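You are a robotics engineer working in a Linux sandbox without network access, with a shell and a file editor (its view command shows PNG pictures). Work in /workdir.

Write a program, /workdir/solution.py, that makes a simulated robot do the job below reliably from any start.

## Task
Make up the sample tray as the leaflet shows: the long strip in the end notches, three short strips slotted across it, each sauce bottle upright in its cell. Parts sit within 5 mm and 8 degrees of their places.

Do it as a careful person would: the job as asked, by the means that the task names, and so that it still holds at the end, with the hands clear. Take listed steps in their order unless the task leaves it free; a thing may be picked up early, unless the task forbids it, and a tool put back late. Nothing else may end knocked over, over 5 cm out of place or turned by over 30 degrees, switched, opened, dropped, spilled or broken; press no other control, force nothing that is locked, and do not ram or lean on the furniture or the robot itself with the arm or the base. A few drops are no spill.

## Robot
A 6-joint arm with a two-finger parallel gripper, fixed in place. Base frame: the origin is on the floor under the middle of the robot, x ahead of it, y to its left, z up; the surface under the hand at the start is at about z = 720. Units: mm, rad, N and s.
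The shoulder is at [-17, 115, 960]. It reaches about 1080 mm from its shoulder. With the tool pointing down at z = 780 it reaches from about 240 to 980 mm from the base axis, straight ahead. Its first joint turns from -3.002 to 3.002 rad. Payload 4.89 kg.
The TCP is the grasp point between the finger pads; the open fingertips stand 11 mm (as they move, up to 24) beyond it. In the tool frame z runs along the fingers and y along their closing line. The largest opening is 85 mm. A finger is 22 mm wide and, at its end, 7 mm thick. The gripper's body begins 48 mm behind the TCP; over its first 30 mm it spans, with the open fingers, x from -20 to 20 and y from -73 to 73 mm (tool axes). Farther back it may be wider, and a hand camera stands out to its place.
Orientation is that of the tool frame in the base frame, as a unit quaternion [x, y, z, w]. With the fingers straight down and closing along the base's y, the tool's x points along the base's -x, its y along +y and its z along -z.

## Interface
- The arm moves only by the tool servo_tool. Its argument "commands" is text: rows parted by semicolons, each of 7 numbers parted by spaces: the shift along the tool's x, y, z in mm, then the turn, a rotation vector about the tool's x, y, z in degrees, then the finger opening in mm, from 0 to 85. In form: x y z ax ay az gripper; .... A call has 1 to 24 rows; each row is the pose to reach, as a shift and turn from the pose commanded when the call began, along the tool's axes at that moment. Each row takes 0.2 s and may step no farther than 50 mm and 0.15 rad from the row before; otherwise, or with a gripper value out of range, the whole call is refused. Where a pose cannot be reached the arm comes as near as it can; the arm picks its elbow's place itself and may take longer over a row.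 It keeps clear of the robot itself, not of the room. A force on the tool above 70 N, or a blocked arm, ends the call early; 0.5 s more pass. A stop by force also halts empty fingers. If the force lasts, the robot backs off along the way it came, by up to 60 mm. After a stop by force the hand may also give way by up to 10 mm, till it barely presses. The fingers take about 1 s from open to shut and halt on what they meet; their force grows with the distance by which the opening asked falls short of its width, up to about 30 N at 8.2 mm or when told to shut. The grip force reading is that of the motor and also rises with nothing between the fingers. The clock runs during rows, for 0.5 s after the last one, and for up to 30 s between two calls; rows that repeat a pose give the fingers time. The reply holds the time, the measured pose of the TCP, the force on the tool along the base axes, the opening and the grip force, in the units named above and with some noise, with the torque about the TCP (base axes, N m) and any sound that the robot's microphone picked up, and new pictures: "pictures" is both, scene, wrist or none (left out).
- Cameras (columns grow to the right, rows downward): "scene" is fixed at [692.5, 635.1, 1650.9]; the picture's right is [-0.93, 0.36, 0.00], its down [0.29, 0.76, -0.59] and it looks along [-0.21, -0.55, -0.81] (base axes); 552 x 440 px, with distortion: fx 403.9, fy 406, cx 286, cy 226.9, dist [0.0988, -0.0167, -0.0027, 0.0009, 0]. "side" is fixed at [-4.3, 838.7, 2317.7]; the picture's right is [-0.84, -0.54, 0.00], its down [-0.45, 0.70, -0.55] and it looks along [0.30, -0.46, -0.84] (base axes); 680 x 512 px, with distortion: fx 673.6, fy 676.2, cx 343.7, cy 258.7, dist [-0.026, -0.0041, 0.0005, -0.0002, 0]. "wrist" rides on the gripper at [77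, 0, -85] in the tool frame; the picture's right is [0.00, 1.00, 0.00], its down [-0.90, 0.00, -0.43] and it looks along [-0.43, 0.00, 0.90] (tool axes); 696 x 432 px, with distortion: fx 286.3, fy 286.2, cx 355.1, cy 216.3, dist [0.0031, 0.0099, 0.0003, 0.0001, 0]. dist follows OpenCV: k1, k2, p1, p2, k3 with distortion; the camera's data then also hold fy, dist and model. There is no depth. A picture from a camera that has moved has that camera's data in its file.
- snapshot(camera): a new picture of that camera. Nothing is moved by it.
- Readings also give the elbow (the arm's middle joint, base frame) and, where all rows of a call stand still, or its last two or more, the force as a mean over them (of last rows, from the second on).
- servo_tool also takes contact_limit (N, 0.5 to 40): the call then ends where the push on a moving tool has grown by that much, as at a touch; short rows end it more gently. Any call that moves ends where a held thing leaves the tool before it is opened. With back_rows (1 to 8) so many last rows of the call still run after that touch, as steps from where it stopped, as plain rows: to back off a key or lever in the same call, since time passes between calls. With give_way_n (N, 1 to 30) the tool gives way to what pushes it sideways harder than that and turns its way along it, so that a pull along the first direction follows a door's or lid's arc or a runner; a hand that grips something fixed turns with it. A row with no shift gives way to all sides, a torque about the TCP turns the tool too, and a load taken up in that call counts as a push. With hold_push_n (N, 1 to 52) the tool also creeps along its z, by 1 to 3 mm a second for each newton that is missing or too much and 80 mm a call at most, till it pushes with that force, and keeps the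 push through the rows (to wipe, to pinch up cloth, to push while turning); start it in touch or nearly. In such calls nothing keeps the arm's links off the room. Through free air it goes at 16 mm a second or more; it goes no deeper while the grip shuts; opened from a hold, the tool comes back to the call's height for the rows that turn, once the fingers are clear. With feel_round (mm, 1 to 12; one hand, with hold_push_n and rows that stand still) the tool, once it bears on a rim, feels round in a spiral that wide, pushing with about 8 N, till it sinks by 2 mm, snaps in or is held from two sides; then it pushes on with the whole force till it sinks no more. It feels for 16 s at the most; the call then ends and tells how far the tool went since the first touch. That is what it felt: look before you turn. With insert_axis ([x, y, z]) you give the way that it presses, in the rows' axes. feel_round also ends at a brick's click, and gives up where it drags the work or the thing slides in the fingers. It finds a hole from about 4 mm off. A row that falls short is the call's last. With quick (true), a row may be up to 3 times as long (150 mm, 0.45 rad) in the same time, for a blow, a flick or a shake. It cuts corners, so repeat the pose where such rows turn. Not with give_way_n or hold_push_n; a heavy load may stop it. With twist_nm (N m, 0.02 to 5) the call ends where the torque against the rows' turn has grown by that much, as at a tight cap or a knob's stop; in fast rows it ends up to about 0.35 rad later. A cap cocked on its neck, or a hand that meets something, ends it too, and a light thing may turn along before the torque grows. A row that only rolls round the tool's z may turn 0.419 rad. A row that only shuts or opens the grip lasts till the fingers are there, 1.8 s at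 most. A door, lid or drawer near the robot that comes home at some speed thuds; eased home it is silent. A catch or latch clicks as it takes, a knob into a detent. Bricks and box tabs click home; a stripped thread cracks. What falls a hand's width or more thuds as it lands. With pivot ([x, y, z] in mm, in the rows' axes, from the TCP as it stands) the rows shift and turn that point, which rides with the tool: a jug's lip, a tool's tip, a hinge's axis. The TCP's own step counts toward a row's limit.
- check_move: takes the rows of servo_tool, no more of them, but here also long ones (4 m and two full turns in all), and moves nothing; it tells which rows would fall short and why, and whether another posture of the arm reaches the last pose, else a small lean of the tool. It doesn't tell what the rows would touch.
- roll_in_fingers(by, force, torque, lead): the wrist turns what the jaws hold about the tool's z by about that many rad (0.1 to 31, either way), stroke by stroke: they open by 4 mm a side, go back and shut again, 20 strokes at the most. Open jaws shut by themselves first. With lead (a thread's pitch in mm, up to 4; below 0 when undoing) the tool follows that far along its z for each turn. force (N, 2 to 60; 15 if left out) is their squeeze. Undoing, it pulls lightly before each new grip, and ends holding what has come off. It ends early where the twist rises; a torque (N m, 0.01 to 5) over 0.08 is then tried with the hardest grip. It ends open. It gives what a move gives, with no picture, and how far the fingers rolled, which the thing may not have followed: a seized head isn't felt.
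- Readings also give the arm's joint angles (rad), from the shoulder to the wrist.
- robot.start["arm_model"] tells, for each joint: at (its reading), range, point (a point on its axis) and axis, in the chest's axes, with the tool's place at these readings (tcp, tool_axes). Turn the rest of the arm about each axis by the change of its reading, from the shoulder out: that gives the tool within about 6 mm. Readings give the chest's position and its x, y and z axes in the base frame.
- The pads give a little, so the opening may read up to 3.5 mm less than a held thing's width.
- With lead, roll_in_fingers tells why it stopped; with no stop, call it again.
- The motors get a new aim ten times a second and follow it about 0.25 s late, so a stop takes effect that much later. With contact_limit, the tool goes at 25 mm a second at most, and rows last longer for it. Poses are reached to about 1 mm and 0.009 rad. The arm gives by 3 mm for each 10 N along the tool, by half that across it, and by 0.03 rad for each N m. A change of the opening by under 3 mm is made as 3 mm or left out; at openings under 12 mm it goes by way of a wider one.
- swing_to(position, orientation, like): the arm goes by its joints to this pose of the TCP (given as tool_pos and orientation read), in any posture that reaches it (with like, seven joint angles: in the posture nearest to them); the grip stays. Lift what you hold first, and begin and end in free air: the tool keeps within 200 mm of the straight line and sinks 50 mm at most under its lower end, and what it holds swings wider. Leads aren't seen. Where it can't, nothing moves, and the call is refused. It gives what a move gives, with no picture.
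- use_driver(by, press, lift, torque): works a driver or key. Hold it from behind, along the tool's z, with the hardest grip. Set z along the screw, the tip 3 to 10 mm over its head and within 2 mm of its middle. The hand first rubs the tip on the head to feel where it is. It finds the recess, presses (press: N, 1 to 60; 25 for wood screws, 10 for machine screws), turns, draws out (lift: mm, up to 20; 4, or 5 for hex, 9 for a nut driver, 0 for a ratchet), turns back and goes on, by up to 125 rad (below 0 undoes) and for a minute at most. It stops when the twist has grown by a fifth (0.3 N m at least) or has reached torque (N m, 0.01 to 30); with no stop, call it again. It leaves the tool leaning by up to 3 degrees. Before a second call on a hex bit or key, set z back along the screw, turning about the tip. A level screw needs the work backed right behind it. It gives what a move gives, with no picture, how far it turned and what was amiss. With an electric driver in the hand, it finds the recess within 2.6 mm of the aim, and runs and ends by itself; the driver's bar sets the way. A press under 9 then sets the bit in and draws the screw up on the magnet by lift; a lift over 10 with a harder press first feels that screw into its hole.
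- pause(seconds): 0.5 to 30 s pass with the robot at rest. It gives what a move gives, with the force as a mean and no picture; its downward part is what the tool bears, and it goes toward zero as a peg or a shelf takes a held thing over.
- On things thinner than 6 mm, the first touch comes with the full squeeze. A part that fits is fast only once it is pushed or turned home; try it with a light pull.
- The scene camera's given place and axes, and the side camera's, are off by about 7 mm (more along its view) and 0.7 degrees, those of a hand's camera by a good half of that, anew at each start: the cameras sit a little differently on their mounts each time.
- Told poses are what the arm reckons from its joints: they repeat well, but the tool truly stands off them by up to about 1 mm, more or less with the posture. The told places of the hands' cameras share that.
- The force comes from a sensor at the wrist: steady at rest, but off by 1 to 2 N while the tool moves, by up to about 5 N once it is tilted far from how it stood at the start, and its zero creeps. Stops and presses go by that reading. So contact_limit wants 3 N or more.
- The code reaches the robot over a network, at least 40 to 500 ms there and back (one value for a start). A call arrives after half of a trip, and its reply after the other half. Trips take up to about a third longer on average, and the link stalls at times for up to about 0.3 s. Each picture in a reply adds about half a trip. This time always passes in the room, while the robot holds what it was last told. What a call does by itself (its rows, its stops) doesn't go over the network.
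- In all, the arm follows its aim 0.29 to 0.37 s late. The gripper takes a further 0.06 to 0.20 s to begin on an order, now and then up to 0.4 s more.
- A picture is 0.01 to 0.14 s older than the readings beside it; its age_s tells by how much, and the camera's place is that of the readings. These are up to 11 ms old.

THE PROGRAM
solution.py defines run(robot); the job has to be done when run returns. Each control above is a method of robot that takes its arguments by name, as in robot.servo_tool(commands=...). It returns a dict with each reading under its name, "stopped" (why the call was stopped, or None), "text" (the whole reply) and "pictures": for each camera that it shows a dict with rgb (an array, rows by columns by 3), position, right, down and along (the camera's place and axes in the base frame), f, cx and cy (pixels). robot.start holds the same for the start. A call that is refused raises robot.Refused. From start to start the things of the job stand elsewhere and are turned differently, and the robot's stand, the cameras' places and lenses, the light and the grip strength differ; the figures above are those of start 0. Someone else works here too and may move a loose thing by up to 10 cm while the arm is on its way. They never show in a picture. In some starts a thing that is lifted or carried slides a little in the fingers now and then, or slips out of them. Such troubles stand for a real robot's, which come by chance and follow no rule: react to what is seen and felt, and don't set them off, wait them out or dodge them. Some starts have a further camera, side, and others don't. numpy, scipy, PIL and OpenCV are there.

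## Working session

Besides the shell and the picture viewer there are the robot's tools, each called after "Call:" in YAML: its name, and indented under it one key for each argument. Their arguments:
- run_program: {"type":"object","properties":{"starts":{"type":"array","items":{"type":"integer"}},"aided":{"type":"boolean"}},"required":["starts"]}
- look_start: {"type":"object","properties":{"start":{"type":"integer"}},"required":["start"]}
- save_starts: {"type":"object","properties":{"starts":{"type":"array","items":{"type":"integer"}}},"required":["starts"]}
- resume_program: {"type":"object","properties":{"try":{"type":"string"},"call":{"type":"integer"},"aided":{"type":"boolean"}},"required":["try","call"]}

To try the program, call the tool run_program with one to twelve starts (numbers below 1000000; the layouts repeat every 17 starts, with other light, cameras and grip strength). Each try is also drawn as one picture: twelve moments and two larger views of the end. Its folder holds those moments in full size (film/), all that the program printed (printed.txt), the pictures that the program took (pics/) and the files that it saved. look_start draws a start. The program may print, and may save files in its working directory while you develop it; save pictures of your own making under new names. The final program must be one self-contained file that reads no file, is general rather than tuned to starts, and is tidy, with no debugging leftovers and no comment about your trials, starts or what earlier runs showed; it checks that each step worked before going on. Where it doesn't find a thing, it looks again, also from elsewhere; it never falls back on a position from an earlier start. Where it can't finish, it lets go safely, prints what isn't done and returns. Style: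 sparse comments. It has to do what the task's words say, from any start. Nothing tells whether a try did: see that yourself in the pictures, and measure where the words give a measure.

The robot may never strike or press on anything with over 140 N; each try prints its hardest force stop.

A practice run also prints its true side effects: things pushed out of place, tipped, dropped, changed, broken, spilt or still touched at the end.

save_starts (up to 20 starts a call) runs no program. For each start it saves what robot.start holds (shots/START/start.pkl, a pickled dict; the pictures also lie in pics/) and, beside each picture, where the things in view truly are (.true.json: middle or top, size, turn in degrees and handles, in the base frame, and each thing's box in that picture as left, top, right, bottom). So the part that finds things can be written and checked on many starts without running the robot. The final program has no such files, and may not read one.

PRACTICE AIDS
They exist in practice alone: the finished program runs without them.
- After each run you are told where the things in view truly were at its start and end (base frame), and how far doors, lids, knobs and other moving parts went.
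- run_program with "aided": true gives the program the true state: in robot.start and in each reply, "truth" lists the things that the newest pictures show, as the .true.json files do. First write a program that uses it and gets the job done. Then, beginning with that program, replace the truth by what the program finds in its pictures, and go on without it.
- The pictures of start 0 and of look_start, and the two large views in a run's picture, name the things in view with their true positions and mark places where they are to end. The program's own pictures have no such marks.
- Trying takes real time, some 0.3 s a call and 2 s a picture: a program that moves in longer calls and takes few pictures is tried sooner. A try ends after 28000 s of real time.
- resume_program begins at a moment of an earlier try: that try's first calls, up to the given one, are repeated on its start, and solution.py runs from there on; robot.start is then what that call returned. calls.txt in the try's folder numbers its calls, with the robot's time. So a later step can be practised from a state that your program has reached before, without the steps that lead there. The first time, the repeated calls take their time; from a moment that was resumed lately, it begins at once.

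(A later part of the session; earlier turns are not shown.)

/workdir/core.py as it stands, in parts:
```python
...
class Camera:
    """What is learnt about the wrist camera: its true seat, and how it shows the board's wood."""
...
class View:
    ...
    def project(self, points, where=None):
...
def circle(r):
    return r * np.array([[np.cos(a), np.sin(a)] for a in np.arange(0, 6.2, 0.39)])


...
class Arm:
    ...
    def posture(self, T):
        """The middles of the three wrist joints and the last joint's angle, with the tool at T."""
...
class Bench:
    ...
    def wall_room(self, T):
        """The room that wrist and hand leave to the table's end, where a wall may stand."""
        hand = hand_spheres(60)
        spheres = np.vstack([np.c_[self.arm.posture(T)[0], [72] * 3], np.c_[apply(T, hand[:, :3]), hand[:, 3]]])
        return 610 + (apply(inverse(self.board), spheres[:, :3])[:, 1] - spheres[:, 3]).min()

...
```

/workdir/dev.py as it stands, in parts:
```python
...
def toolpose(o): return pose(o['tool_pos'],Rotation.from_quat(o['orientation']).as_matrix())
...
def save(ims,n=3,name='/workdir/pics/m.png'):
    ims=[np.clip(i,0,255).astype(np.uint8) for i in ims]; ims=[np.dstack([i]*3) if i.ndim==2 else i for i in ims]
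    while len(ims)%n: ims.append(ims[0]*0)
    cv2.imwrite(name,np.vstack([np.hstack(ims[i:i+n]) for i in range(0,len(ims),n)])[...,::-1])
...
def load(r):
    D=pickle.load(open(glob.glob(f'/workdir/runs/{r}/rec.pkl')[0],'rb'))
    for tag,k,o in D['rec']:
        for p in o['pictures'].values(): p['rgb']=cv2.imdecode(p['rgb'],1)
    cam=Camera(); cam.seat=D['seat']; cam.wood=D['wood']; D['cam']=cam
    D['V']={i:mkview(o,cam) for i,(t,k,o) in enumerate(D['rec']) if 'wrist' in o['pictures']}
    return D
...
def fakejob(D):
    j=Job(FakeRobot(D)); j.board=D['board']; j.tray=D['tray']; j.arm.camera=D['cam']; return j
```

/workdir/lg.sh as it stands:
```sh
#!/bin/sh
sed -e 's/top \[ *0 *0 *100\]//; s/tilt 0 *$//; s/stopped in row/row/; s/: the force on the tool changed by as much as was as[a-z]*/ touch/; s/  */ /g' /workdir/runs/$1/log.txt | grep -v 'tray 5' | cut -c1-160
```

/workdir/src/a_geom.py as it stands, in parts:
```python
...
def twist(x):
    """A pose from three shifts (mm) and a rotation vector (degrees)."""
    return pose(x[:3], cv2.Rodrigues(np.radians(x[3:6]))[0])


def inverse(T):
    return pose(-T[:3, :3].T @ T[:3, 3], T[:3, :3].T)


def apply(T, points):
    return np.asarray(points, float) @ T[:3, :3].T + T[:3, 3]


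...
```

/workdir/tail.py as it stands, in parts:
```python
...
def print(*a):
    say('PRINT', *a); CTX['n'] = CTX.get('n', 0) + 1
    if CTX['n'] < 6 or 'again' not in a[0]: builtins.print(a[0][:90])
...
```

```bash
cd /workdir; ./lg.sh 013_start17 | sed -n '/stand_up/,$p' | head -90
```

```text
167 stand_up green bottle [ 28.1 -507.6 7.8] top [ 3 -100 -1] s=0.96 err [ 0.4 -0.7 -0.2] tilt 90
167 take green bottle [ 28.1 -507.6 7.8] top [ 3 -100 -1] s=0.96 err [ 0.4 -0.7 -0.2] tilt 90 
172 set_down 
174 stop row 3: the force on the tool passed its limit at 78 N (the tcp [ 20.9 -509.8 163.1] F [2.2, 5.1, -0.7] gap 25.2
174 PRINT Trying again: row 3: the force on the tool passed its limit at 78 N (the readings are from after the stop); the commanded pose is now the measured one
174 set_down 
177 stop row 3: the force on the tool passed its limit at 70 N (the tcp [ 32.7 -537.1 137.4] F [0.1, 4.5, -3.4] gap 25.2
177 PRINT Trying again: row 3: the force on the tool passed its limit at 70 N (the readings are from after the stop); the commanded pose is now the measured one
177 set_down 
178 stop row 2: the force on the tool passed its limit at 75 N (the tcp [ 29.8 -529.6 141.6] F [2.4, 4.1, -7.8] gap 25.2
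178 PRINT Trying again: row 2: the force on the tool passed its limit at 75 N (the readings are from after the stop); the commanded pose is now the measured one
178 set_down 
182 stop row 14 touch tcp [ 28.8 -540.4 14.5] F [-0.5, 0.6, 1.1] gap 25.2
187 survey
195 tray 2 [26.2 0.1 0. ] yaw 0.03 d 0.6 s=0.98 err [ 1.1 -0.1 0. ] 
195 measured red bottle [49.5 71. 66. ] s=0.85 err [ 0.4 -0.2 -0. ] tilt 0 off [-0.2 0.4 0. ]
195 measured yellow bottle [48.6 23.4 66. ] s=0.95 err [ 0.5 -0.7 -0. ] tilt 0 off [-1.1 -0.1 0. ]
195 measured green bottle [ 49.3 -23.6 66. ] s=0.93 err [ 0.3 -0.7 0. ] tilt 0 off [-0.4 -0.2 0. ]
195 measured white bottle [ 50.1 -71. 66. ] s=0.85 err [ 1. -1.1 0. ] tilt 0 off [ 0.3 -0.6 0. ]
195 measured white bottle [ 2.4 70.6 66. ] s=0.93 err [ 0.3 0.5 -0. ] tilt 0 off [-0.3 0.1 0. ]
195 measured yellow bottle [ 3.1 -23.9 66. ] s=0.96 err [ 0. -1. 0.] tilt 0 off [ 0.3 -0.4 0. ]
195 measured green bottle [ 1.2 21.5 66. ] s=0.00 err [-47.8 44.3 -0. ] tilt 0 off [-1.5 -2. -0. ]
195 measured red bottle [ 2.7 -70.4 66. ] s=0.00 err [ -46.3 -141.6 0. ] tilt 0 off [0. 0. 0.]
195 part red bottle [ -15. -504.8 8.8] top [ -1 -100 1] s=0.96 err [ 0.3 -1. 0.8] tilt 90
195 part green bottle [ 27.1 -507.3 8.9] top [ 2 -100 1] s=0.95 err [-0.6 -0.5 0.9] tilt 90
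195 others [[85.0, -350.0, 0.0]]
198 inspected green bottle [ 27.3 -507.3 8.9] top [ 2 -100 -1] s=0.95 err [-0.4 -0.4 0.9] tilt 90
198 stand_up green bottle [ 27.3 -507.3 8.9] top [ 2 -100 -1] s=0.95 err [-0.4 -0.4 0.9] tilt 90
198 take green bottle [ 27.3 -507.3 8.9] top [ 2 -100 -1] s=0.95 err [-0.4 -0.4 0.9] tilt 90 
203 set_down 
205 stop row 4: the force on the tool passed its limit at 73 N (the tcp [ 19.6 -510.7 151.6] F [-0.1, 0.7, 0.0] gap 25.2
205 PRINT Trying again: row 4: the force on the tool passed its limit at 73 N (the readings are from after the stop); the commanded pose is now the measured one
205 set_down 
208 stop row 3: the force on the tool passed its limit at 70 N (the tcp [ 28.8 -539.5 162.4] F [0.5, 3.8, -1.3] gap 25.2
208 PRINT Trying again: row 3: the force on the tool passed its limit at 70 N (the readings are from after the stop); the commanded pose is now the measured one
208 set_down 
211 stop row 3: the force on the tool passed its limit at 70 N (the tcp [ 27.8 -539.2 156.6] F [0.2, 1.7, -0.2] gap 25.2
211 PRINT Trying again: row 3: the force on the tool passed its limit at 70 N (the readings are from after the stop); the commanded pose is now the measured one
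211 set_down 
214 stop row 4: the force on the tool passed its limit at 70 N (the tcp [ 28.1 -539.5 135.8] F [0.5, 0.8, -1.5] gap 25.2
214 PRINT Trying again: row 4: the force on the tool passed its limit at 70 N (the readings are from after the stop); the commanded pose is now the measured one
214 set_down 
216 stop row 1: the force on the tool passed its limit at 70 N (the tcp [ 26. -528.9 140.5] F [1.7, 3.3, -6.5] gap 25.2
216 PRINT Trying again: row 1: the force on the tool passed its limit at 70 N (the readings are from after the stop); the commanded pose is now the measured one
216 set_down 
220 stop row 14 touch tcp [ 28.5 -540.4 14.4] F [-0.3, 1.0, 1.3] gap 25.2
225 survey
233 tray 2 [25.9 0. 0. ] yaw -0.02 d 0.2 s=0.98 err [ 0.9 -0.1 -0. ] 
233 measured red bottle [49.2 70.8 66. ] s=0.84 err [ 0.1 -0.4 -0. ] tilt 0 off [-0.2 0.3 0. ]
233 measured yellow bottle [48.4 23.4 66. ] s=0.95 err [ 0.3 -0.7 -0. ] tilt 0 off [-1.1 -0.1 0. ]
233 measured green bottle [ 49. -23.5 66. ] s=0.87 err [-0. -0.6 0. ] tilt 0 off [-0.4 0. 0. ]
233 measured white bottle [ 49.9 -70.8 66. ] s=0.84 err [ 0.9 -0.9 0. ] tilt 0 off [ 0.5 -0.3 0. ]
233 measured white bottle [ 2.3 70.5 66. ] s=0.89 err [ 0.2 0.3 -0. ] tilt 0 off [-0.1 -0. 0. ]
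233 measured yellow bottle [ 2.9 -23.7 66. ] s=0.94 err [-0.1 -0.9 0. ] tilt 0 off [ 0.5 -0.2 0. ]
233 measured green bottle [ 1.4 21.5 66. ] s=0.00 err [-47.7 44.3 -0. ] tilt 0 off [-1. -2.1 -0. ]
233 measured red bottle [ 2.4 -70.5 66. ] s=0.00 err [ -46.6 -141.7 0. ] tilt 0 off [0. 0. 0.]
233 part red bottle [ -14.7 -505.7 7.3] top [ -3 -100 1] s=0.99 err [ 0.6 -1.9 -0.7] tilt 90
233 part green bottle [ 28.1 -508.7 8. ] top [ 0 -100 2] s=0.98 err [ 0.4 -0.8 -0. ] tilt 90
233 others [[88.0, -350.0, 0.0]]
236 inspected green bottle [ 27.9 -508. 7.5] top [ 2 -100 0] s=0.94 err [ 0.2 -0.2 -0.5] tilt 90
236 stand_up green bottle [ 27.9 -508. 7.5] top [ 2 -100 0] s=0.94 err [ 0.2 -0.2 -0.5] tilt 90
236 take green bottle [ 27.9 -508. 7.5] top [ 2 -100 0] s=0.94 err [ 0.2 -0.2 -0.5] tilt 90 
241 set_down 
243 stop row 3: the force on the tool passed its limit at 99 N (the tcp [ 22.6 -511.4 147. ] F [0.1, -1.0, -6.9] gap 25.2
243 PRINT Trying again: row 3: the force on the tool passed its limit at 99 N (the readings are from after the stop); the commanded pose is now the measured one
243 set_down 
246 stop row 3: the force on the tool passed its limit at 70 N (the tcp [ 31. -540.8 165.9] F [0.2, 1.3, 0.1] gap 25.2
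246 PRINT Trying again: row 3: the force on the tool passed its limit at 70 N (the readings are from after the stop); the commanded pose is now the measured one
246 set_down 
249 stop row 3: the force on the tool passed its limit at 70 N (the tcp [ 28.5 -539.2 151.1] F [-0.3, 2.3, -0.6] gap 25.2
249 PRINT Trying again: row 3: the force on the tool passed its limit at 70 N (the readings are from after the stop); the commanded pose is now the measured one
249 set_down 
252 stop row 3: the force on the tool passed its limit at 70 N (the tcp [ 29.2 -539.7 151. ] F [0.3, 2.4, -0.1] gap 25.2
252 PRINT Trying again: row 3: the force on the tool passed its limit at 70 N (the readings are from after the stop); the commanded pose is now the measured one
252 set_down 
255 stop row 4: the force on the tool passed its limit at 70 N (the tcp [ 29.3 -538.9 143.7] F [0.1, 2.3, -1.0] gap 25.2
255 PRINT Trying again: row 4: the force on the tool passed its limit at 70 N (the readings are from after the stop); the commanded pose is now the measured one
255 set_down 
258 stop row 4: the force on the tool passed its limit at 70 N (the tcp [ 29.1 -540.3 136. ] F [0.7, 1.1, -1.7] gap 25.2
258 PRINT Trying again: row 4: the force on the tool passed its limit at 70 N (the readings are from after the stop); the commanded pose is now the measured one
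258 set_down 
260 stop row 1: the force on the tool passed its limit at 70 N (the tcp [ 26.8 -529.5 140.3] F [1.6, 2.5, -4.8] gap 25.2
260 PRINT Trying again: row 1: the force on the tool passed its limit at 70 N (the readings are from after the stop); the commanded pose is now the measured one
260 set_down 
262 stop row 1: the force on the tool passed its limit at 70 N (the tcp [ 26.4 -529.8 140.1] F [1.3, 2.1, -4.0] gap 25.2
262 PRINT Trying again: row 1: the force on the tool passed its limit at 70 N (the readings are from after the stop); the commanded pose is now the measured one
262 set_down 
266 stop row 3 touch tcp [ 25.1 -521.8 14.3] F [0.1, 0.7, 1.1] gap 25.2
271 survey
279 tray 2 [25.9 -0.1 0. ] yaw -0.00 d 0.2 s=0.99 err [ 0.8 -0.2 -0. ] 
```

View /workdir/runs/013_start17/film.png

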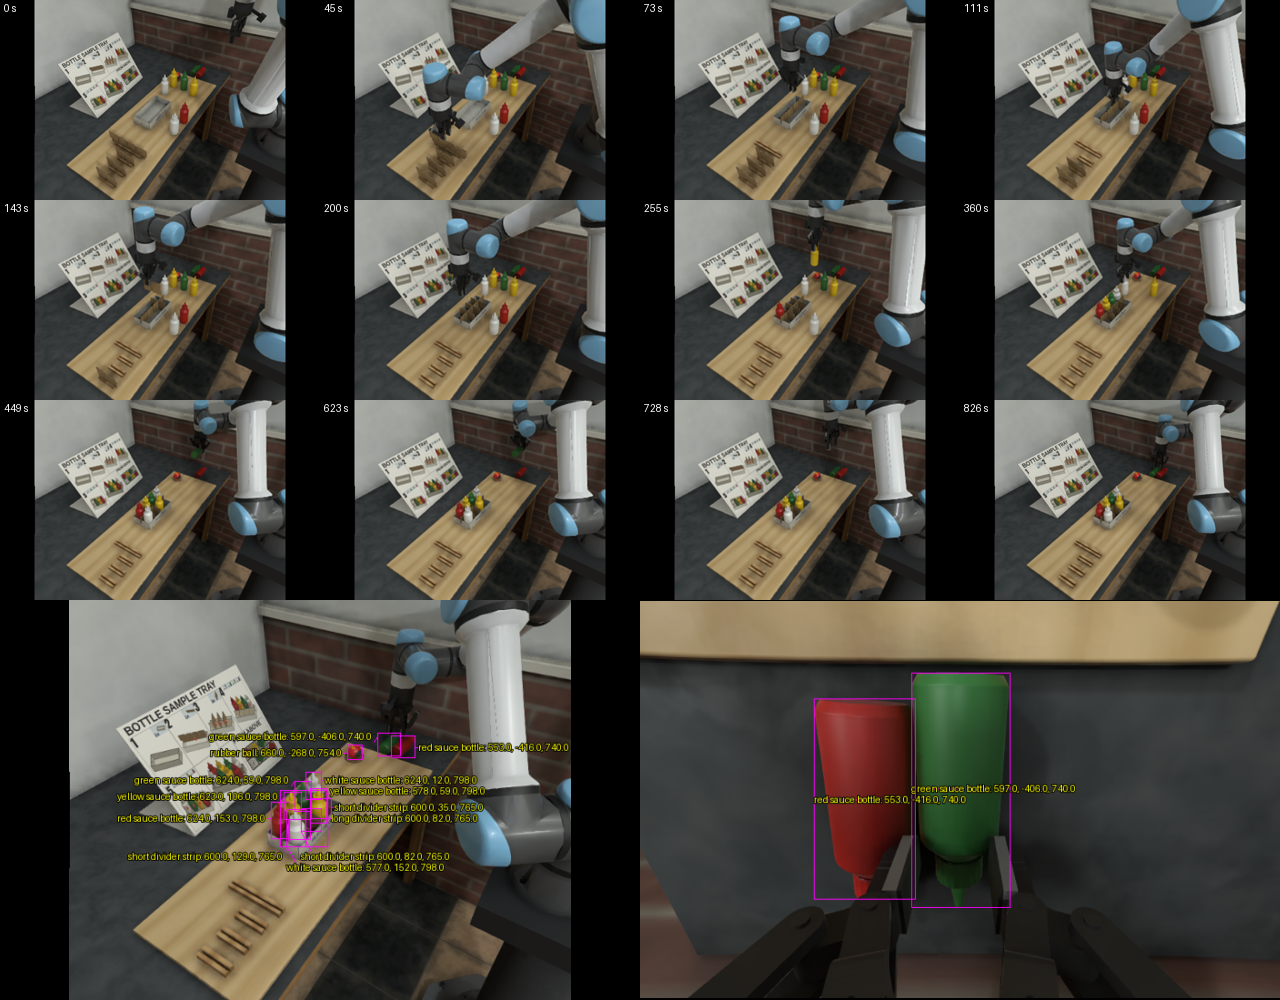

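```bash
cd /workdir; cat > t18.py <<'E'
from dev import *
D=load('013_start17'); j=fakejob(D); R=D['rec']
B=inverse(j.board)
for i in range(168,183):
    tag,k,o=R[i]; T=toolpose(o)
    print(i,tag,'tcp',apply(B,T[:3,3]).round(),'z',(B[:3,:3]@T[:3,2]).round(2),'x',(B[:3,:3]@T[:3,0]).round(2),'wall %.0f'%j.wall_room(T),'elbow',apply(B,o['elbow']).round(), np.round(o['joint angles'],2))
    if o['stopped']:
        print('   ',o['text'][:300]); A=toolpose(R[i-1][2])
        for row in k['commands'].split(';')[:6]:
            P=A@twist(np.array(row.split(),float)[:6]); print('      ',apply(B,P[:3,3]).round(),'wall %.0f'%j.wall_room(P), apply(B,j.arm.posture(P)[0]).round().tolist())
E
python t18.py
```

```text
168 stand_up/take tcp [  28. -524.   60.] z [ 0.01 -0.34 -0.94] x [ 0.03 -0.94  0.34] wall 22 elbow [-317. -272.  552.] [-0.79  0.7   0.    1.7   2.66  1.8  -2.43]
169 stand_up/take tcp [  29. -541.   13.] z [ 0.01 -0.34 -0.94] x [ 0.03 -0.94  0.34] wall 5 elbow [-299. -300.  523.] [-0.81  0.8   0.    1.66  2.73  1.8  -2.44]
170 stand_up/take tcp [  29. -541.   14.] z [ 0.01 -0.34 -0.94] x [ 0.03 -0.94  0.34] wall 5 elbow [-299. -299.  523.] [-0.81  0.8   0.    1.66  2.73  1.8  -2.44]
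171 stand_up/take tcp [  29. -541.   43.] z [ 0.01 -0.34 -0.94] x [ 0.03 -0.94  0.34] wall 5 elbow [-310. -288.  538.] [-0.81  0.75  0.    1.66  2.68  1.8  -2.44]
172 stand_up/set_down tcp [  27. -530.  141.] z [-0.   -0.26 -0.96] x [ 0.04 -0.96  0.26] wall 6 elbow [-351. -248.  583.] [-0.82  0.58  0.    1.61  2.39  1.75 -2.44]
173 stand_up/set_down tcp [  21. -510.  163.] z [ 0.   -0.26 -0.97] x [ 0.04 -0.97  0.26] wall 26 elbow [-364. -230.  596.] [-0.81  0.52  0.    1.64  2.36  1.74 -2.44]
    t: 450.7
tool_pos: [596.2, -428.0, 895.1]
orientation: [0.717, -0.685, 0.091, 0.092]
force: [2.2, 5.1, -0.7]
torque: [-0.42, 0.2, -0.01]
finger_gap: 25.2
grip_force: 42.5
joint angles: [-0.808, 0.522, 0.0, 1.642, 2.356, 1.745, -2.442]
elbow: [211.0, -148.8, 1328.0]
joints allow a turn about the tool
       [  19. -504.  143.] wall 33 [[20.0, -440.0, 376.0], [-48.0, -370.0, 357.0], [-144.0, -463.0, 357.0]]
       [  11. -478.  145.] wall 59 [[13.0, -414.0, 378.0], [-57.0, -345.0, 360.0], [-151.0, -440.0, 360.0]]
       [   3. -452.  147.] wall 85 [[5.0, -388.0, 380.0], [-67.0, -320.0, 362.0], [-159.0, -418.0, 362.0]]
       [  -5. -426.  149.] wall 111 [[-3.0, -361.0, 383.0], [-76.0, -296.0, 365.0], [-166.0, -395.0, 365.0]]
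       [ -13. -400.  151.] wall 137 [[-11.0, -335.0, 385.0], [-86.0, -271.0, 368.0], [-172.0, -373.0, 368.0]]
       [ -21. -374.  153.] wall 164 [[-18.0, -309.0, 387.0], [-95.0, -247.0, 370.0], [-179.0, -352.0, 370.0]]
174 set_down tcp [  24. -514.  158.] z [ 0.   -0.17 -0.99] x [ 0.06 -0.98  0.17] wall 12 elbow [-361. -240.  591.] [-0.83  0.55  0.    1.58  2.26  1.69 -2.47]
175 set_down tcp [  30. -535.  150.] z [ 0.02 -0.33 -0.94] x [ 0.01 -0.94  0.33] wall 10 elbow [-351. -244.  585.] [-0.81  0.57  0.    1.63  2.47  1.78 -2.43]
176 set_down tcp [  33. -537.  137.] z [ 0.01 -0.32 -0.95] x [ 0.04 -0.95  0.32] wall 7 elbow [-344. -250.  578.] [-0.81  0.6   0.    1.62  2.46  1.79 -2.44]
    t: 455.1
tool_pos: [608.0, -455.2, 869.4]
orientation: [0.711, -0.684, 0.117, 0.114]
force: [0.1, 4.5, -3.4]
torque: [-0.4, 0.03, 0.04]
finger_gap: 25.2
grip_force: 41.9
joint angles: [-0.808, 0.602, 0.0, 1.616, 2.464, 1.789, -2.443]
elbow: [230.9, -168.8, 1310.0]
joints allow a turn about the tool'
       [  31. -534.  125.] wall 10 [[25.0, -455.0, 353.0], [-41.0, -385.0, 327.0], [-138.0, -478.0, 327.0]]
       [  31. -534.  100.] wall 10 [[26.0, -455.0, 328.0], [-41.0, -385.0, 302.0], [-138.0, -477.0, 302.0]]
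       [  32. -534.   75.] wall 10 [[26.0, -455.0, 303.0], [-41.0, -385.0, 277.0], [-138.0, -477.0, 277.0]]
       [  32. -534.   49.] wall 11 [[27.0, -454.0, 278.0], [-40.0, -385.0, 252.0], [-137.0, -477.0, 252.0]]
       [  33. -533.   24.] wall 11 [[27.0, -454.0, 253.0], [-40.0, -384.0, 227.0], [-137.0, -477.0, 227.0]]
177 set_down tcp [  30. -530.  142.] z [ 0.   -0.25 -0.97] x [ 0.03 -0.97  0.25] wall 5 elbow [-350. -249.  582.] [-0.82  0.59  0.    1.6   2.37  1.74 -2.44]
    t: 456.9
tool_pos: [605.1, -447.7, 873.6]
orientation: [0.712, -0.691, 0.088, 0.089]
force: [2.4, 4.1, -7.8]
torque: [-0.07, 0.25, 0.15]
finger_gap: 25.2
grip_force: 41.9
joint angles: [-0.82, 0.586, 0.0, 1.595, 2.368, 1.738, -2.438]
elbow: [225.0, -167.0, 1313.9]
joints allow a turn about the tool'
       [  33. -537.  155.] wall 7 [[30.0, -459.0, 384.0], [-37.0, -389.0, 360.0], [-134.0, -481.0, 360.0]]
       [  33. -537.  173.] wall 7 [[30.0, -459.0, 402.0], [-37.0, -389.0, 378.0], [-134.0, -481.0, 378.0]]
178 set_down tcp [  28. -519.  147.] z [-0.01 -0.17 -0.99] x [ 0.04 -0.99  0.17] wall 7 elbow [-354. -246.  585.] [-0.83  0.57  0.    1.57  2.26  1.69 -2.44]
179 set_down tcp [  27. -530.  141.] z [-0.01 -0.25 -0.97] x [ 0.04 -0.97  0.25] wall 6 elbow [-350. -248.  583.] [-0.82  0.58  0.    1.6   2.36  1.75 -2.44]
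180 set_down tcp [  28. -539.   49.] z [ 0.01 -0.34 -0.94] x [ 0.02 -0.94  0.34] wall 6 elbow [-314. -284.  543.] [-0.81  0.74  0.    1.67  2.67  1.79 -2.44]
181 set_down tcp [  29. -540.   14.] z [ 0.01 -0.34 -0.94] x [ 0.02 -0.94  0.34] wall 5 elbow [-300. -298.  524.] [-0.81  0.8   0.    1.67  2.74  1.79 -2.44]
    t: 465.9
tool_pos: [604.1, -458.5, 746.5]
orientation: [0.706, -0.687, 0.124, 0.118]
force: [-0.5, 0.6, 1.1]
torque: [0.01, -0.09, 0.07]
finger_gap: 25.2
grip_force: 41.5
joint angles: [-0.813, 0.801, 0.0, 1.67, 2.735, 1.794, -2.442]
elbow: [275.0, -216.8, 1255.9]
joints allow a turn about the tool'
       [  28. -539.   46.] wall 6 [[25.0, -458.0, 274.0], [-41.0, -388.0, 248.0], [-139.0, -480.0, 248.0]]
       [  28. -539.   44.] wall 6 [[25.0, -458.0, 271.0], [-41.0, -388.0, 245.0], [-139.0, -480.0, 245.0]]
       [  28. -539.   41.] wall 6 [[25.0, -458.0, 268.0], [-41.0, -388.0, 242.0], [-139.0, -480.0, 242.0]]
       [  28. -539.   38.] wall 6 [[25.0, -458.0, 266.0], [-41.0, -388.0, 240.0], [-139.0, -480.0, 240.0]]
       [  28. -539.   35.] wall 6 [[25.0, -458.0, 263.0], [-41.0, -388.0, 237.0], [-139.0, -480.0, 237.0]]
       [  28. -539.   32.] wall 6 [[25.0, -458.0, 260.0], [-41.0, -388.0, 234.0], [-139.0, -480.0, 234.0]]
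182 set_down tcp [  29. -540.   15.] z [ 0.01 -0.34 -0.94] x [ 0.03 -0.94  0.34] wall 5 elbow [-300. -298.  524.] [-0.81  0.8   0.    1.67  2.73  1.79 -2.44]
```

```bash
cd /workdir; ./lg.sh 013_start31 | sed -n '/slipped/,$p' | grep -v measured | cut -c1-140 | head -60; echo ======; ./lg.sh 013_start33 | sed -n '/left the tool/,$p' | grep -v measured | grep -v 'part .* bottle' | cut -c1-140| head -50
```

```text
 70 PRINT Trying again: the short strip slipped out
 72 survey
 80 tray 2 [25.6 0.1 -0. ] yaw -0.10 d 0.5 s=0.98 err [-0.1 0.1 -0. ] 
 80 part green bottle [ -21.8 -497.8 9.7] top [ -5 -100 2] s=0.94 err [-0.4 0.2 1.7] tilt 90
 80 part red bottle [ -65.8 -503. 8.9] top [ 29 -96 1] s=0.93 err [-0.4 -0. 0.9] tilt 90
 80 part yellow bottle [ -80.9 -266.3 62. ] s=0.87 err [-0.6 -0.3 -0. ] 
 80 part yellow bottle [ -73. -342.5 62. ] s=0.83 err [-0.6 -0.5 -0. ] 
 80 part red bottle [ -82.9 -157.5 62. ] s=0.78 err [-0.6 -0.5 -0. ] 
 80 part short strip [-40.2 384.5 31. ] s=0.74 err [-1. -0.5 0. ] 
 80 part white bottle [ 72.2 -137.4 62. ] s=0.73 err [-0.5 -0.4 -0. ] 
 80 part green bottle [ -19.8 -270.4 62. ] s=0.69 err [-0.4 -0.3 -0. ] 
 80 part white bottle [-96.9 -70.1 62. ] s=0.68 err [-0.6 -0.1 -0. ] 
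 80 others [[85.0, -350.0, 0.0]]
 83 inspected short strip [-39.4 384.6 31. ] s=0.76 err [-0.2 -0.4 0. ] 
 83 take short strip [-39.4 384.6 31. ] s=0.76 err [-0.2 -0.4 0. ] 
 88 insert short strip
 90 stop row 12: the held thing left the tool; the commanded pose is tcp [ 39.7 77.8 203. ] F [0.0, 0.3, -0.3] gap 0.0
 90 survey
 97 tray 2 [25.3 -0.1 -0. ] yaw -0.13 d 0.3 s=0.96 err [-0.4 -0.1 -0. ] 
 97 part green bottle [ -21.6 -498.8 8.2] top [ -5 -100 2] s=0.94 err [-0.2 -0.8 0.2] tilt 90
 97 part red bottle [ -65.8 -502.8 8.9] top [ 28 -96 1] s=0.93 err [-0.4 0.2 0.9] tilt 90
 97 part red bottle [ -82.9 -157.2 62. ] s=0.83 err [-0.6 -0.2 -0. ] 
 97 part yellow bottle [ -72.7 -342.2 62. ] s=0.82 err [-0.3 -0.2 -0. ] 
 97 part yellow bottle [ -80.8 -266.1 62. ] s=0.76 err [-0.5 -0.1 -0. ] 
 97 part white bottle [-96.8 -70.3 62. ] s=0.72 err [-0.5 -0.3 -0. ] 
 97 part white bottle [ 72.1 -137. 62. ] s=0.71 err [-0.6 -0. -0. ] 
 97 part green bottle [ -19.9 -270.1 62. ] s=0.69 err [-0.6 -0.1 -0. ] 
 97 others [[85.0, -350.0, 0.0]]
 97 best_strip short strip [ 7.3 128. 6.4] top [ 1 -97 24] s=0.11 err [-2.4 2.1 5.4] tilt 90
101 best_strip short strip [-112. -29.9 86.4] top [-28 74 62] s=0.06 err [-136.7 18.1 53.4] 
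105 best_strip short strip [-192.1 292. 18.7] top [ 86 6 -51] s=0.12 err [-201.9 165.9 17.7] tilt 90
105 examined short strip [-191.8 289.3 20.5] top [-90 -3 44] s=0.12 err [-201.6 163.3 19.5] tilt 90
105 PRINT Trying again: no short strip is to be seen
105 survey
112 tray 2 [25.5 0.1 -0. ] yaw -0.13 d 0.2 s=0.97 err [-0.2 0.1 -0. ] 
112 part red bottle [ -65.8 -502.5 9.9] top [ 28 -96 1] s=0.98 err [-0.4 0.5 1.9] tilt 90
112 part green bottle [ -21.8 -498.3 8.9] top [ -5 -100 2] s=0.96 err [-0.4 -0.3 0.9] tilt 90
112 part red bottle [ -82.7 -157.2 62. ] s=0.89 err [-0.4 -0.2 -0. ] 
112 part yellow bottle [ -72.8 -342.3 62. ] s=0.83 err [-0.5 -0.3 -0. ] 
112 part yellow bottle [ -80.8 -266.6 62. ] s=0.75 err [-0.4 -0.6 -0. ] 
112 part white bottle [-96.6 -70.2 62. ] s=0.72 err [-0.3 -0.2 0. ] 
112 part green bottle [ -19.7 -270.3 62. ] s=0.67 err [-0.4 -0.3 -0. ] 
112 part white bottle [ 72.4 -137.2 62. ] s=0.65 err [-0.3 -0.1 -0. ] 
112 others [[85.0, -350.0, 0.0]]
112 best_strip short strip [-118.1 367.9 -1.9] top [-100 4 1] s=0.06 err [-127.9 241.9 -2.9] tilt 90
116 best_strip short strip [-112.3 -28.2 88.9] top [-27 76 60] s=0.05 err [-137. 19.7 55.9] 
120 best_strip short strip [-191.7 291.3 19.9] top [ 87 4 -50] s=0.12 err [-201.4 165.3 18.9] tilt 90
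120 examined short strip [-192.1 291.4 18.3] top [ 85 6 -53] s=0.12 err [-201.9 165.3 17.3] tilt 90
120 PRINT Trying again: no short strip is to be seen
120 survey
127 tray 2 [25.3 0.1 -0. ] yaw -0.18 d 0.1 s=0.97 err [-0.4 0.1 -0. ] 
127 part green bottle [ -21.6 -498.2 8.9] top [ -5 -100 2] s=0.94 err [-0.2 -0.2 0.9] tilt 90
127 part red bottle [ -65.6 -503.4 8.1] top [ 29 -96 1] s=0.94 err [-0.2 -0.4 0.1] tilt 90
127 part yellow bottle [ -80.7 -266.2 62. ] s=0.89 err [-0.4 -0.2 -0. ] 
127 part yellow bottle [ -72.8 -342.4 62. ] s=0.83 err [-0.4 -0.4 -0. ] 
127 part red bottle [ -82.7 -157.3 62. ] s=0.78 err [-0.4 -0.3 -0. ] 
127 part white bottle [ 72.3 -137.2 62. ] s=0.71 err [-0.4 -0.2 -0. ] 
127 part green bottle [ -19.6 -270.1 62. ] s=0.70 err [-0.2 -0.1 -0. ] 
127 part white bottle [-96.7 -69.8 62. ] s=0.67 err [-0.4 0.2 -0. ] 
127 others [[87.0, -350.0, 0.0]]
======
 38 stop row 4: the held thing left the tool; the commanded pose is tcp [ -4.8 208.1 203.8] F [-0.3, 0.4, -0.1] gap 0.0
 38 survey
 45 tray 2 [25.1 0.3 -0. ] yaw 0.06 d 1.1 s=0.95 err [ 0.1 0.5 -0. ] 
 45 part short strip [-40.1 385. 31. ] s=0.72 err [0.2 0.2 0. ] 
 45 part short strip [-39.9 334.5 31. ] s=0.55 err [ 0.3 -0.2 0. ] 
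 45 others [[85.0, -352.0, -0.0]]
 45 best_strip short strip [-38.9 241.6 16.3] top [ 0 -100 -1] s=0.22 err [ 0.3 -0.2 1.3] tilt 90
 49 examined short strip [-39. 241.1 15.9] top [ 0 -100 0] s=0.30 err [ 0.2 -0.7 0.9] tilt 90
 53 examined short strip [-38.8 241.3 16.5] top [ 0 -100 -2] s=0.30 err [ 0.4 -0.4 1.5] tilt 90
 53 inspected short strip [-38.8 241.3 16.5] top [ 0 -100 -2] s=0.30 err [ 0.4 -0.4 1.5] tilt 90
 53 lay_out short strip [-38.8 241.3 16.5] top [ 0 -100 -2] s=0.30 err [ 0.4 -0.4 1.5] tilt 90
 53 take short strip [-38.8 241.3 16.5] top [ 0 -100 -2] s=0.30 err [ 0.4 -0.4 1.5] tilt 90 
 58 set_down 
 62 stop row 13 touch tcp [-142.4 268.1 19.4] F [-0.4, -0.5, 0.7] gap 58.0
 72 examined short strip [-141.4 241. 1.5] top [-100 1 0] s=0.30 err [0.8 0.3 0.5] tilt 90
 72 inspected short strip [-141.4 241. 1.5] top [-100 1 0] s=0.30 err [0.8 0.3 0.5] tilt 90
 72 take short strip [-141.4 241. 1.5] top [-100 1 0] s=0.30 err [0.8 0.3 0.5] tilt 90 
 75 stop t: 190.9
tool_pos: [497.8, 355.5, 778.1]
orientation: [-0.5, 0.504, -0 tcp [-227.4 223.1 46.1] F [-1.4, 1.4, -3.4] gap 12.3
 75 PRINT Trying again: out of reach
 77 stop t: 193.9
tool_pos: [478.7, 358.0, 779.5]
orientation: [-0.5, 0.509, -0 tcp [-246.5 225.6 47.5] F [-0.1, 1.7, -3.9] gap 22.4
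 77 PRINT Trying again: out of reach
 79 stop t: 197.1
tool_pos: [455.6, 360.4, 780.5]
orientation: [-0.503, 0.515, tcp [-269.6 228. 48.5] F [-0.3, 1.8, -3.8] gap 32.4
 79 PRINT Trying again: out of reach
 81 stop t: 200.3
tool_pos: [416.2, 363.5, 782.2]
orientation: [-0.503, 0.519, tcp [-309. 231. 50.2] F [-0.7, 1.4, -3.2] gap 42.4
 81 PRINT Trying again: out of reach
 83 stop t: 203.6
tool_pos: [371.1, 365.8, 784.6]
orientation: [-0.506, 0.521, tcp [-354.1 233.3 52.6] F [-0.3, 1.7, -3.3] gap 52.4
 83 PRINT Trying again: out of reach
 85 stop t: 206.0
tool_pos: [371.2, 365.9, 784.6]
orientation: [-0.505, 0.522, tcp [-354. 233.4 52.6] F [0.0, 1.7, -3.4] gap 62.4
 85 PRINT Trying again: out of reach
 87 stop t: 208.5
tool_pos: [371.2, 365.9, 784.6]
orientation: [-0.505, 0.522, tcp [-354. 233.4 52.6] F [-0.2, 1.6, -3.5] gap 72.4
 87 PRINT Trying again: out of reach
 89 stop t: 211.3
tool_pos: [371.2, 365.9, 784.6]
orientation: [-0.505, 0.522, tcp [-354. 233.4 52.6] F [0.0, 1.8, -3.4] gap 82.4
 89 PRINT Trying again: out of reach
 91 stop t: 214.1
```

```bash
cd /workdir; cat > t18.py <<'E'
from dev import *
D=load('013_start17'); j=fakejob(D); R=D['rec']
B=inverse(j.board)
P=R[0][2]['pictures']; print(P.keys())
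ims=[]
for n in P:
    if n=='wrist': continue
    v=View(P[n],Camera()); im=v.rgb.copy()
    for y,col in ((-620,(0,255,255)),):
      for z in (-12,100,200,300,400):
        pts=v.project(apply(j.board,[(x,y,z) for x in range(-400,400,25)]))
        for q in pts: cv2.circle(im,tuple(np.round(q).astype(int).tolist()),1,col,-1)
    ims.append(cv2.resize(im,(900,700)))
save(ims,2)
for i in (172,176,177,179,169):
    T=toolpose(R[i][2]); print(i,'camera',apply(B,apply(T,[77,0,-85])).round(), 'cam sphere',apply(B,apply(T,[77,0,-95])).round())
E
python t18.py
```

```text
dict_keys(['scene', 'wrist', 'side'])
172 camera [  30. -582.  243.] cam sphere [  30. -580.  253.]
176 camera [  35. -583.  243.] cam sphere [  34. -579.  252.]
177 camera [  32. -583.  243.] cam sphere [  32. -581.  253.]
179 camera [  31. -583.  243.] cam sphere [  31. -580.  253.]
169 camera [  31. -584.  119.] cam sphere [  30. -581.  129.]
```

View /workdir/pics/m.png

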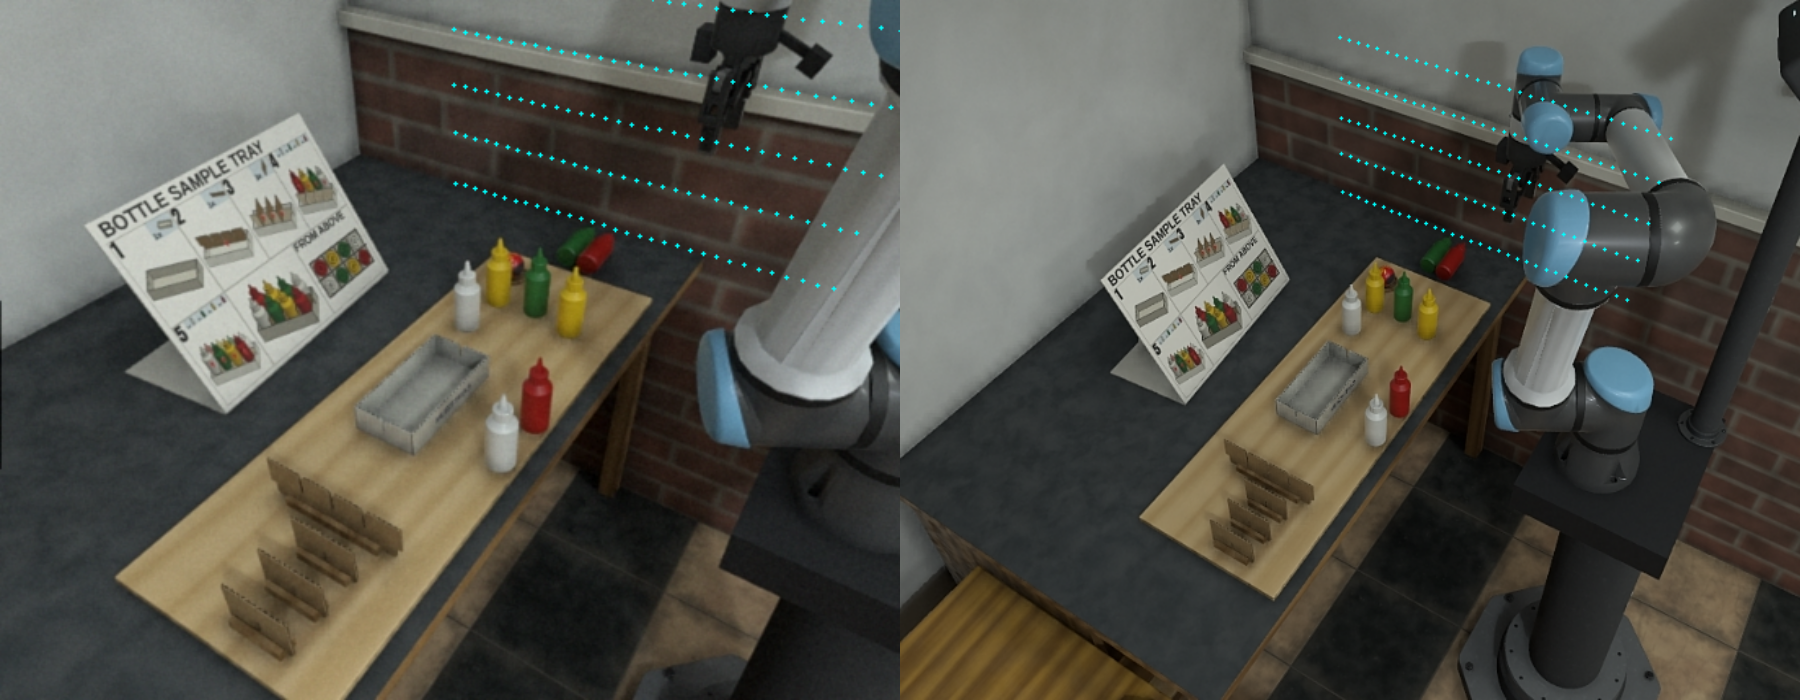

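```bash
cd /workdir; cat > t18.py <<'E'
from dev import *
D=load('013_start33'); j=fakejob(D); R=D['rec']
B=inverse(j.board)
for i in range(54,78):
    tag,k,o=R[i]; T=toolpose(o)
    print(i,tag,'tcp',apply(B,T[:3,3]).round(),'z',(B[:3,:3]@T[:3,2]).round(2),'x',(B[:3,:3]@T[:3,0]).round(2),'gap',o['finger_gap'],o['grip_force'], np.round(o['joint angles'],2))
print(R[75][2]['text'])
print(R[0][2]['arm_model'])
print(j.arm.shoulder,j.arm.offset,j.arm.span,j.arm.wrist_length,j.arm.hand_length)
E
python t18.py
```

```text
54 lay_out/take tcp [-65. 240.  83.] z [-0.02  0.02 -1.  ] x [-1.    0.    0.02] gap 68.0 0.1 [0.36 0.7  0.   1.48 2.17 1.55 0.36]
55 lay_out/take tcp [-66. 241.  30.] z [-0.02  0.02 -1.  ] x [-1.   -0.    0.02] gap 68.4 0.3 [0.36 0.78 0.   1.5  2.27 1.54 0.36]
56 lay_out/take tcp [-65. 242.  32.] z [-0.02  0.03 -1.  ] x [-1.   -0.    0.02] gap 58.0 3.5 [0.36 0.78 0.   1.51 2.28 1.54 0.35]
57 lay_out/take tcp [-66. 241.  59.] z [-0.02  0.01 -1.  ] x [-1.   -0.    0.02] gap 58.0 3.4 [0.36 0.74 0.   1.49 2.22 1.55 0.36]
58 lay_out/set_down tcp [-66. 241. 167.] z [-0.02  0.01 -1.  ] x [-1.   -0.    0.02] gap 58.0 3.2 [0.36 0.6  0.   1.41 2.   1.55 0.36]
59 lay_out/set_down tcp [-142.  268.  167.] z [-0.  0. -1.] x [0. 1. 0.] gap 58.0 3.2 [0.45 0.5  0.   1.58 2.08 1.57 2.02]
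60 lay_out/set_down tcp [-143.  268.   52.] z [-0. -0. -1.] x [-0.  1. -0.] gap 58.0 3.2 [0.45 0.66 0.   1.67 2.33 1.57 2.02]
61 lay_out/set_down tcp [-142.  268.   19.] z [-0.  0. -1.] x [ 0.  1. -0.] gap 58.0 3.4 [0.45 0.71 0.   1.68 2.39 1.57 2.02]
62 lay_out/set_down tcp [-143.  268.   21.] z [-0.  0. -1.] x [-0.  1.  0.] gap 58.0 3.5 [0.45 0.71 0.   1.68 2.39 1.57 2.02]
63 lay_out/set_down tcp [-142.  268.   20.] z [-0.  0. -1.] x [-0.  1.  0.] gap 67.6 0.1 [0.45 0.71 0.   1.68 2.39 1.57 2.02]
64 lay_out/set_down tcp [-142.  268.   81.] z [-0.  0. -1.] x [-0.  1.  0.] gap 67.6 0.0 [0.45 0.62 0.   1.66 2.27 1.57 2.02]
65  tcp [-142.  268.   81.] z [-0.  0. -1.] x [-0.  1.  0.] gap 77.6 0.0 [0.45 0.62 0.   1.66 2.27 1.57 2.02]
66  tcp [-142.  268.  141.] z [-0.  0. -1.] x [-0.  1.  0.] gap 77.6 0.2 [0.45 0.53 0.   1.61 2.14 1.57 2.02]
67 inspect tcp [-142.  268.  178.] z [-0.  0. -1.] x [-0.  1.  0.] gap 77.6 0.1 [0.45 0.48 0.   1.57 2.06 1.57 2.02]
68 inspect tcp [-187.  295.  179.] z [ 0.39 -0.37 -0.84] x [-0.91  0.   -0.42] gap 85.2 0.0 [0.72 0.51 0.   1.66 2.23 2.14 0.8 ]
69 inspect tcp [-187.  184.  178.] z [ 0.39  0.37 -0.84] x [-0.91 -0.   -0.42] gap 85.2 0.1 [0.23 0.23 0.   2.25 2.98 1.3  0.21]
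70 inspect tcp [-100.  184.  179.] z [-0.19  0.38 -0.91] x [-0.98  0.    0.21] gap 85.2 0.0 [0.15 0.48 0.   1.6  1.94 1.16 0.16]
71 inspect tcp [-100.  295.  179.] z [-0.2  -0.38 -0.91] x [-0.98  0.    0.21] gap 85.2 0.0 [0.53 0.83 0.   0.94 1.4  1.8  0.54]
72 take tcp [-99. 296. 216.] z [-0.19 -0.38 -0.91] x [-0.98 -0.    0.21] gap 85.2 0.1 [0.53 0.82 0.   0.88 1.31 1.8  0.54]
73 take tcp [-228.  221.  216.] z [ 1.   -0.01 -0.  ] x [-0.01 -1.    0.  ] gap 12.3 0.0 [ 0.73  0.86  0.    2.13  4.56  2.31 -1.57]
74 take tcp [-227.  223.   46.] z [ 1.   -0.01 -0.01] x [-0.01 -1.    0.  ] gap 12.3 0.1 [ 0.74  1.31  0.    1.9   4.77  2.31 -1.56]
75  tcp [-227.  223.   46.] z [ 1.   -0.01 -0.01] x [-0.01 -1.    0.  ] gap 22.4 0.1 [ 0.74  1.3   0.    1.9   4.77  2.31 -1.56]
76  tcp [-246.  226.   47.] z [ 1.   -0.02 -0.02] x [-0.02 -1.    0.  ] gap 22.4 0.0 [ 0.78  1.3   0.    1.92  4.77  2.37 -1.55]
77  tcp [-246.  226.   48.] z [ 1.   -0.02 -0.03] x [-0.02 -1.   -0.  ] gap 32.4 0.1 [ 0.78  1.29  0.    1.93  4.76  2.37 -1.54]
t: 192.4
tool_pos: [497.8, 355.5, 778.2]
orientation: [-0.5, 0.505, -0.5, 0.495]
force: [-1.4, 1.4, -3.6]
mean force: [-1.3, 1.45, -3.63]
torque: [0.01, -0.69, -0.22]
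finger_gap: 22.4
grip_force: 0.1
joint angles: [0.735, 1.304, 0.0, 1.904, 4.766, 2.314, -1.562]
elbow: [359.8, 279.9, 1072.1]
joints allow a turn about the tool's z of: [4.538, -1.396]
chest position: [0.1, -0.0, 959.9]
chest axes: [[1.0, 0.0, 0.0], [0.0, 1.0, 0.0], [0.0, 0.0, 1.0]]
{'at': [0.21485, 0.07103, 0.0, 1.91672, 1.98793, 1.57062, 0.21537], 'range': [[-2.96706, 2.96706], [-1.65806, 1.95477], [0.0, 0.0], [0.03491, 2.86234], [-1.15192, 4.76475], [-2.96706, 2.96706], [-3.05433, 3.05433]], 'point': [[60.0, 0.0, 0.0], [30.6, 134.8, 0.0], [30.6, 134.8, 0.0], [88.0, 13.3, 423.9], [438.2, 89.7, 265.2], [411.1, 213.8, 265.2], [508.8, 235.2, 165.2]], 'axis': [[0.0, 0.0, 1.0], [-0.2133, 0.977, 0.0], [0.0, 0.0, 0.0], [-0.2133, 0.977, 0.0], [0.2133, -0.977, 0.0], [-0.977, -0.2133, -0.0002], [0.0002, 0.0003, -1.0]], 'slides': [False, False, False, False, False, False, False], 'tcp': [508.8, 235.2, 23.2], 'tool_axes': [[-1.0, 0.0004, -0.0002], [0.0004, 1.0, 0.0003], [0.0002, 0.0003, -1.0]]}
[ 60.1   0.  959.9] 133.99297 816.9807167280487 99.99751999999998 242.02596
```

```bash
cd /workdir; cat > t19.py <<'E'
from dev import *
D=load('013_start31'); j=fakejob(D); R=D['rec']
B=inverse(j.board)
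for i in range(60,73):
    tag,k,o=R[i]; T=toolpose(o)
    print(i,tag,'tcp',apply(B,T[:3,3]).round(),'gap',o['finger_gap'],o['grip_force'],o['stopped'])
ks=[i for i in D['V'] if 90<i<102]
print([(i,R[i][0]) for i in ks])
save([D['V'][i].rgb for i in ks[:9]],3)
E
python t19.py;  ./lg.sh 013_start31 | sed -n '1,/slipped/p' | grep -v measured | grep -v 'part .* bottle'| cut -c1-140 | tail -22
```

```text
60 confirm tcp [ 45.  -1. 176.] gap 14.1 0.0 None
61 confirm tcp [ -9. -51. 178.] gap 84.9 0.0 None
62 inspect tcp [-20. 414. 178.] gap 84.9 0.1 None
63 inspect tcp [-20. 414. 173.] gap 84.9 0.0 None
64 inspect tcp [-20. 353. 174.] gap 84.9 0.1 None
65 take tcp [-18. 384. 173.] gap 20.1 0.1 None
66 take tcp [-18. 384. 107.] gap 20.1 0.0 None
67 take tcp [-19. 383.  57.] gap 20.1 0.1 None
68 take tcp [-18. 384.  57.] gap 3.3 31.4 None
69 take tcp [-19. 384.  87.] gap 0.0 14.1 None
70  tcp [-19. 384.  87.] gap 9.9 0.1 None
71  tcp [-19. 384. 147.] gap 9.9 0.0 None
72 survey tcp [-19. 384. 173.] gap 9.9 0.2 None
[(91, 'survey'), (92, 'survey'), (93, 'survey'), (94, 'survey'), (95, 'survey'), (96, 'survey'), (97, 'survey'), (98, 'survey'), (99, 'survey'), (100, 'survey'), (101, 'survey')]
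 19 insert long strip
 22 tray 1 [25.4 -0. -0. ] yaw -0.01 d 0.1 s=1.00 err [-0.3 -0. -0. ] 
 24 stop row 19 touch tcp [25.1 -0.5 59.6] F [0.4, -0.2, 1.0] gap 2.7
 26 confirm long strip
 28 tray 1 [25. -0.4 0. ] yaw -0.09 d 0.6 s=0.98 err [-0.7 -0.4 -0. ] 
 31 inspected short strip [-39.1 284.8 31. ] s=0.75 err [ 0.1 -0.2 0. ] 
 31 take short strip [-39.1 284.8 31. ] s=0.75 err [ 0.1 -0.2 0. ] 
 36 insert short strip
 39 tray 1 [25.4 0. 0. ] yaw -0.06 d 0.6 s=0.99 err [-0.3 0. -0. ] 
 41 stop row 19 touch tcp [ 44.9 -47.8 58.8] F [0.4, 0.1, 1.0] gap 2.7
 43 confirm short strip
 45 tray 1 [24.9 -0.3 0. ] yaw -0.10 d 0.6 s=0.98 err [-0.8 -0.3 -0. ] 
 48 inspected short strip [-39.2 334.6 31. ] s=0.74 err [ 0.1 -0.4 0. ] 
 48 take short strip [-39.2 334.6 31. ] s=0.74 err [ 0.1 -0.4 0. ] 
 53 insert short strip
 56 tray 1 [25.4 -0.1 0. ] yaw -0.17 d 0.5 s=0.97 err [-0.3 -0.1 -0. ] 
 58 stop row 19 touch tcp [45.6 -0.6 58.5] F [0.3, -0.1, 0.7] gap 2.7
 60 confirm short strip
 62 tray 1 [24.8 -0.3 0. ] yaw -0.12 d 0.6 s=0.97 err [-0.9 -0.3 -0. ] 
 65 inspected short strip [-39.3 384.3 31. ] s=0.70 err [-0.1 -0.7 0. ] 
 65 take short strip [-39.3 384.3 31. ] s=0.70 err [-0.1 -0.7 0. ] 
 70 PRINT Trying again: the short strip slipped out
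```

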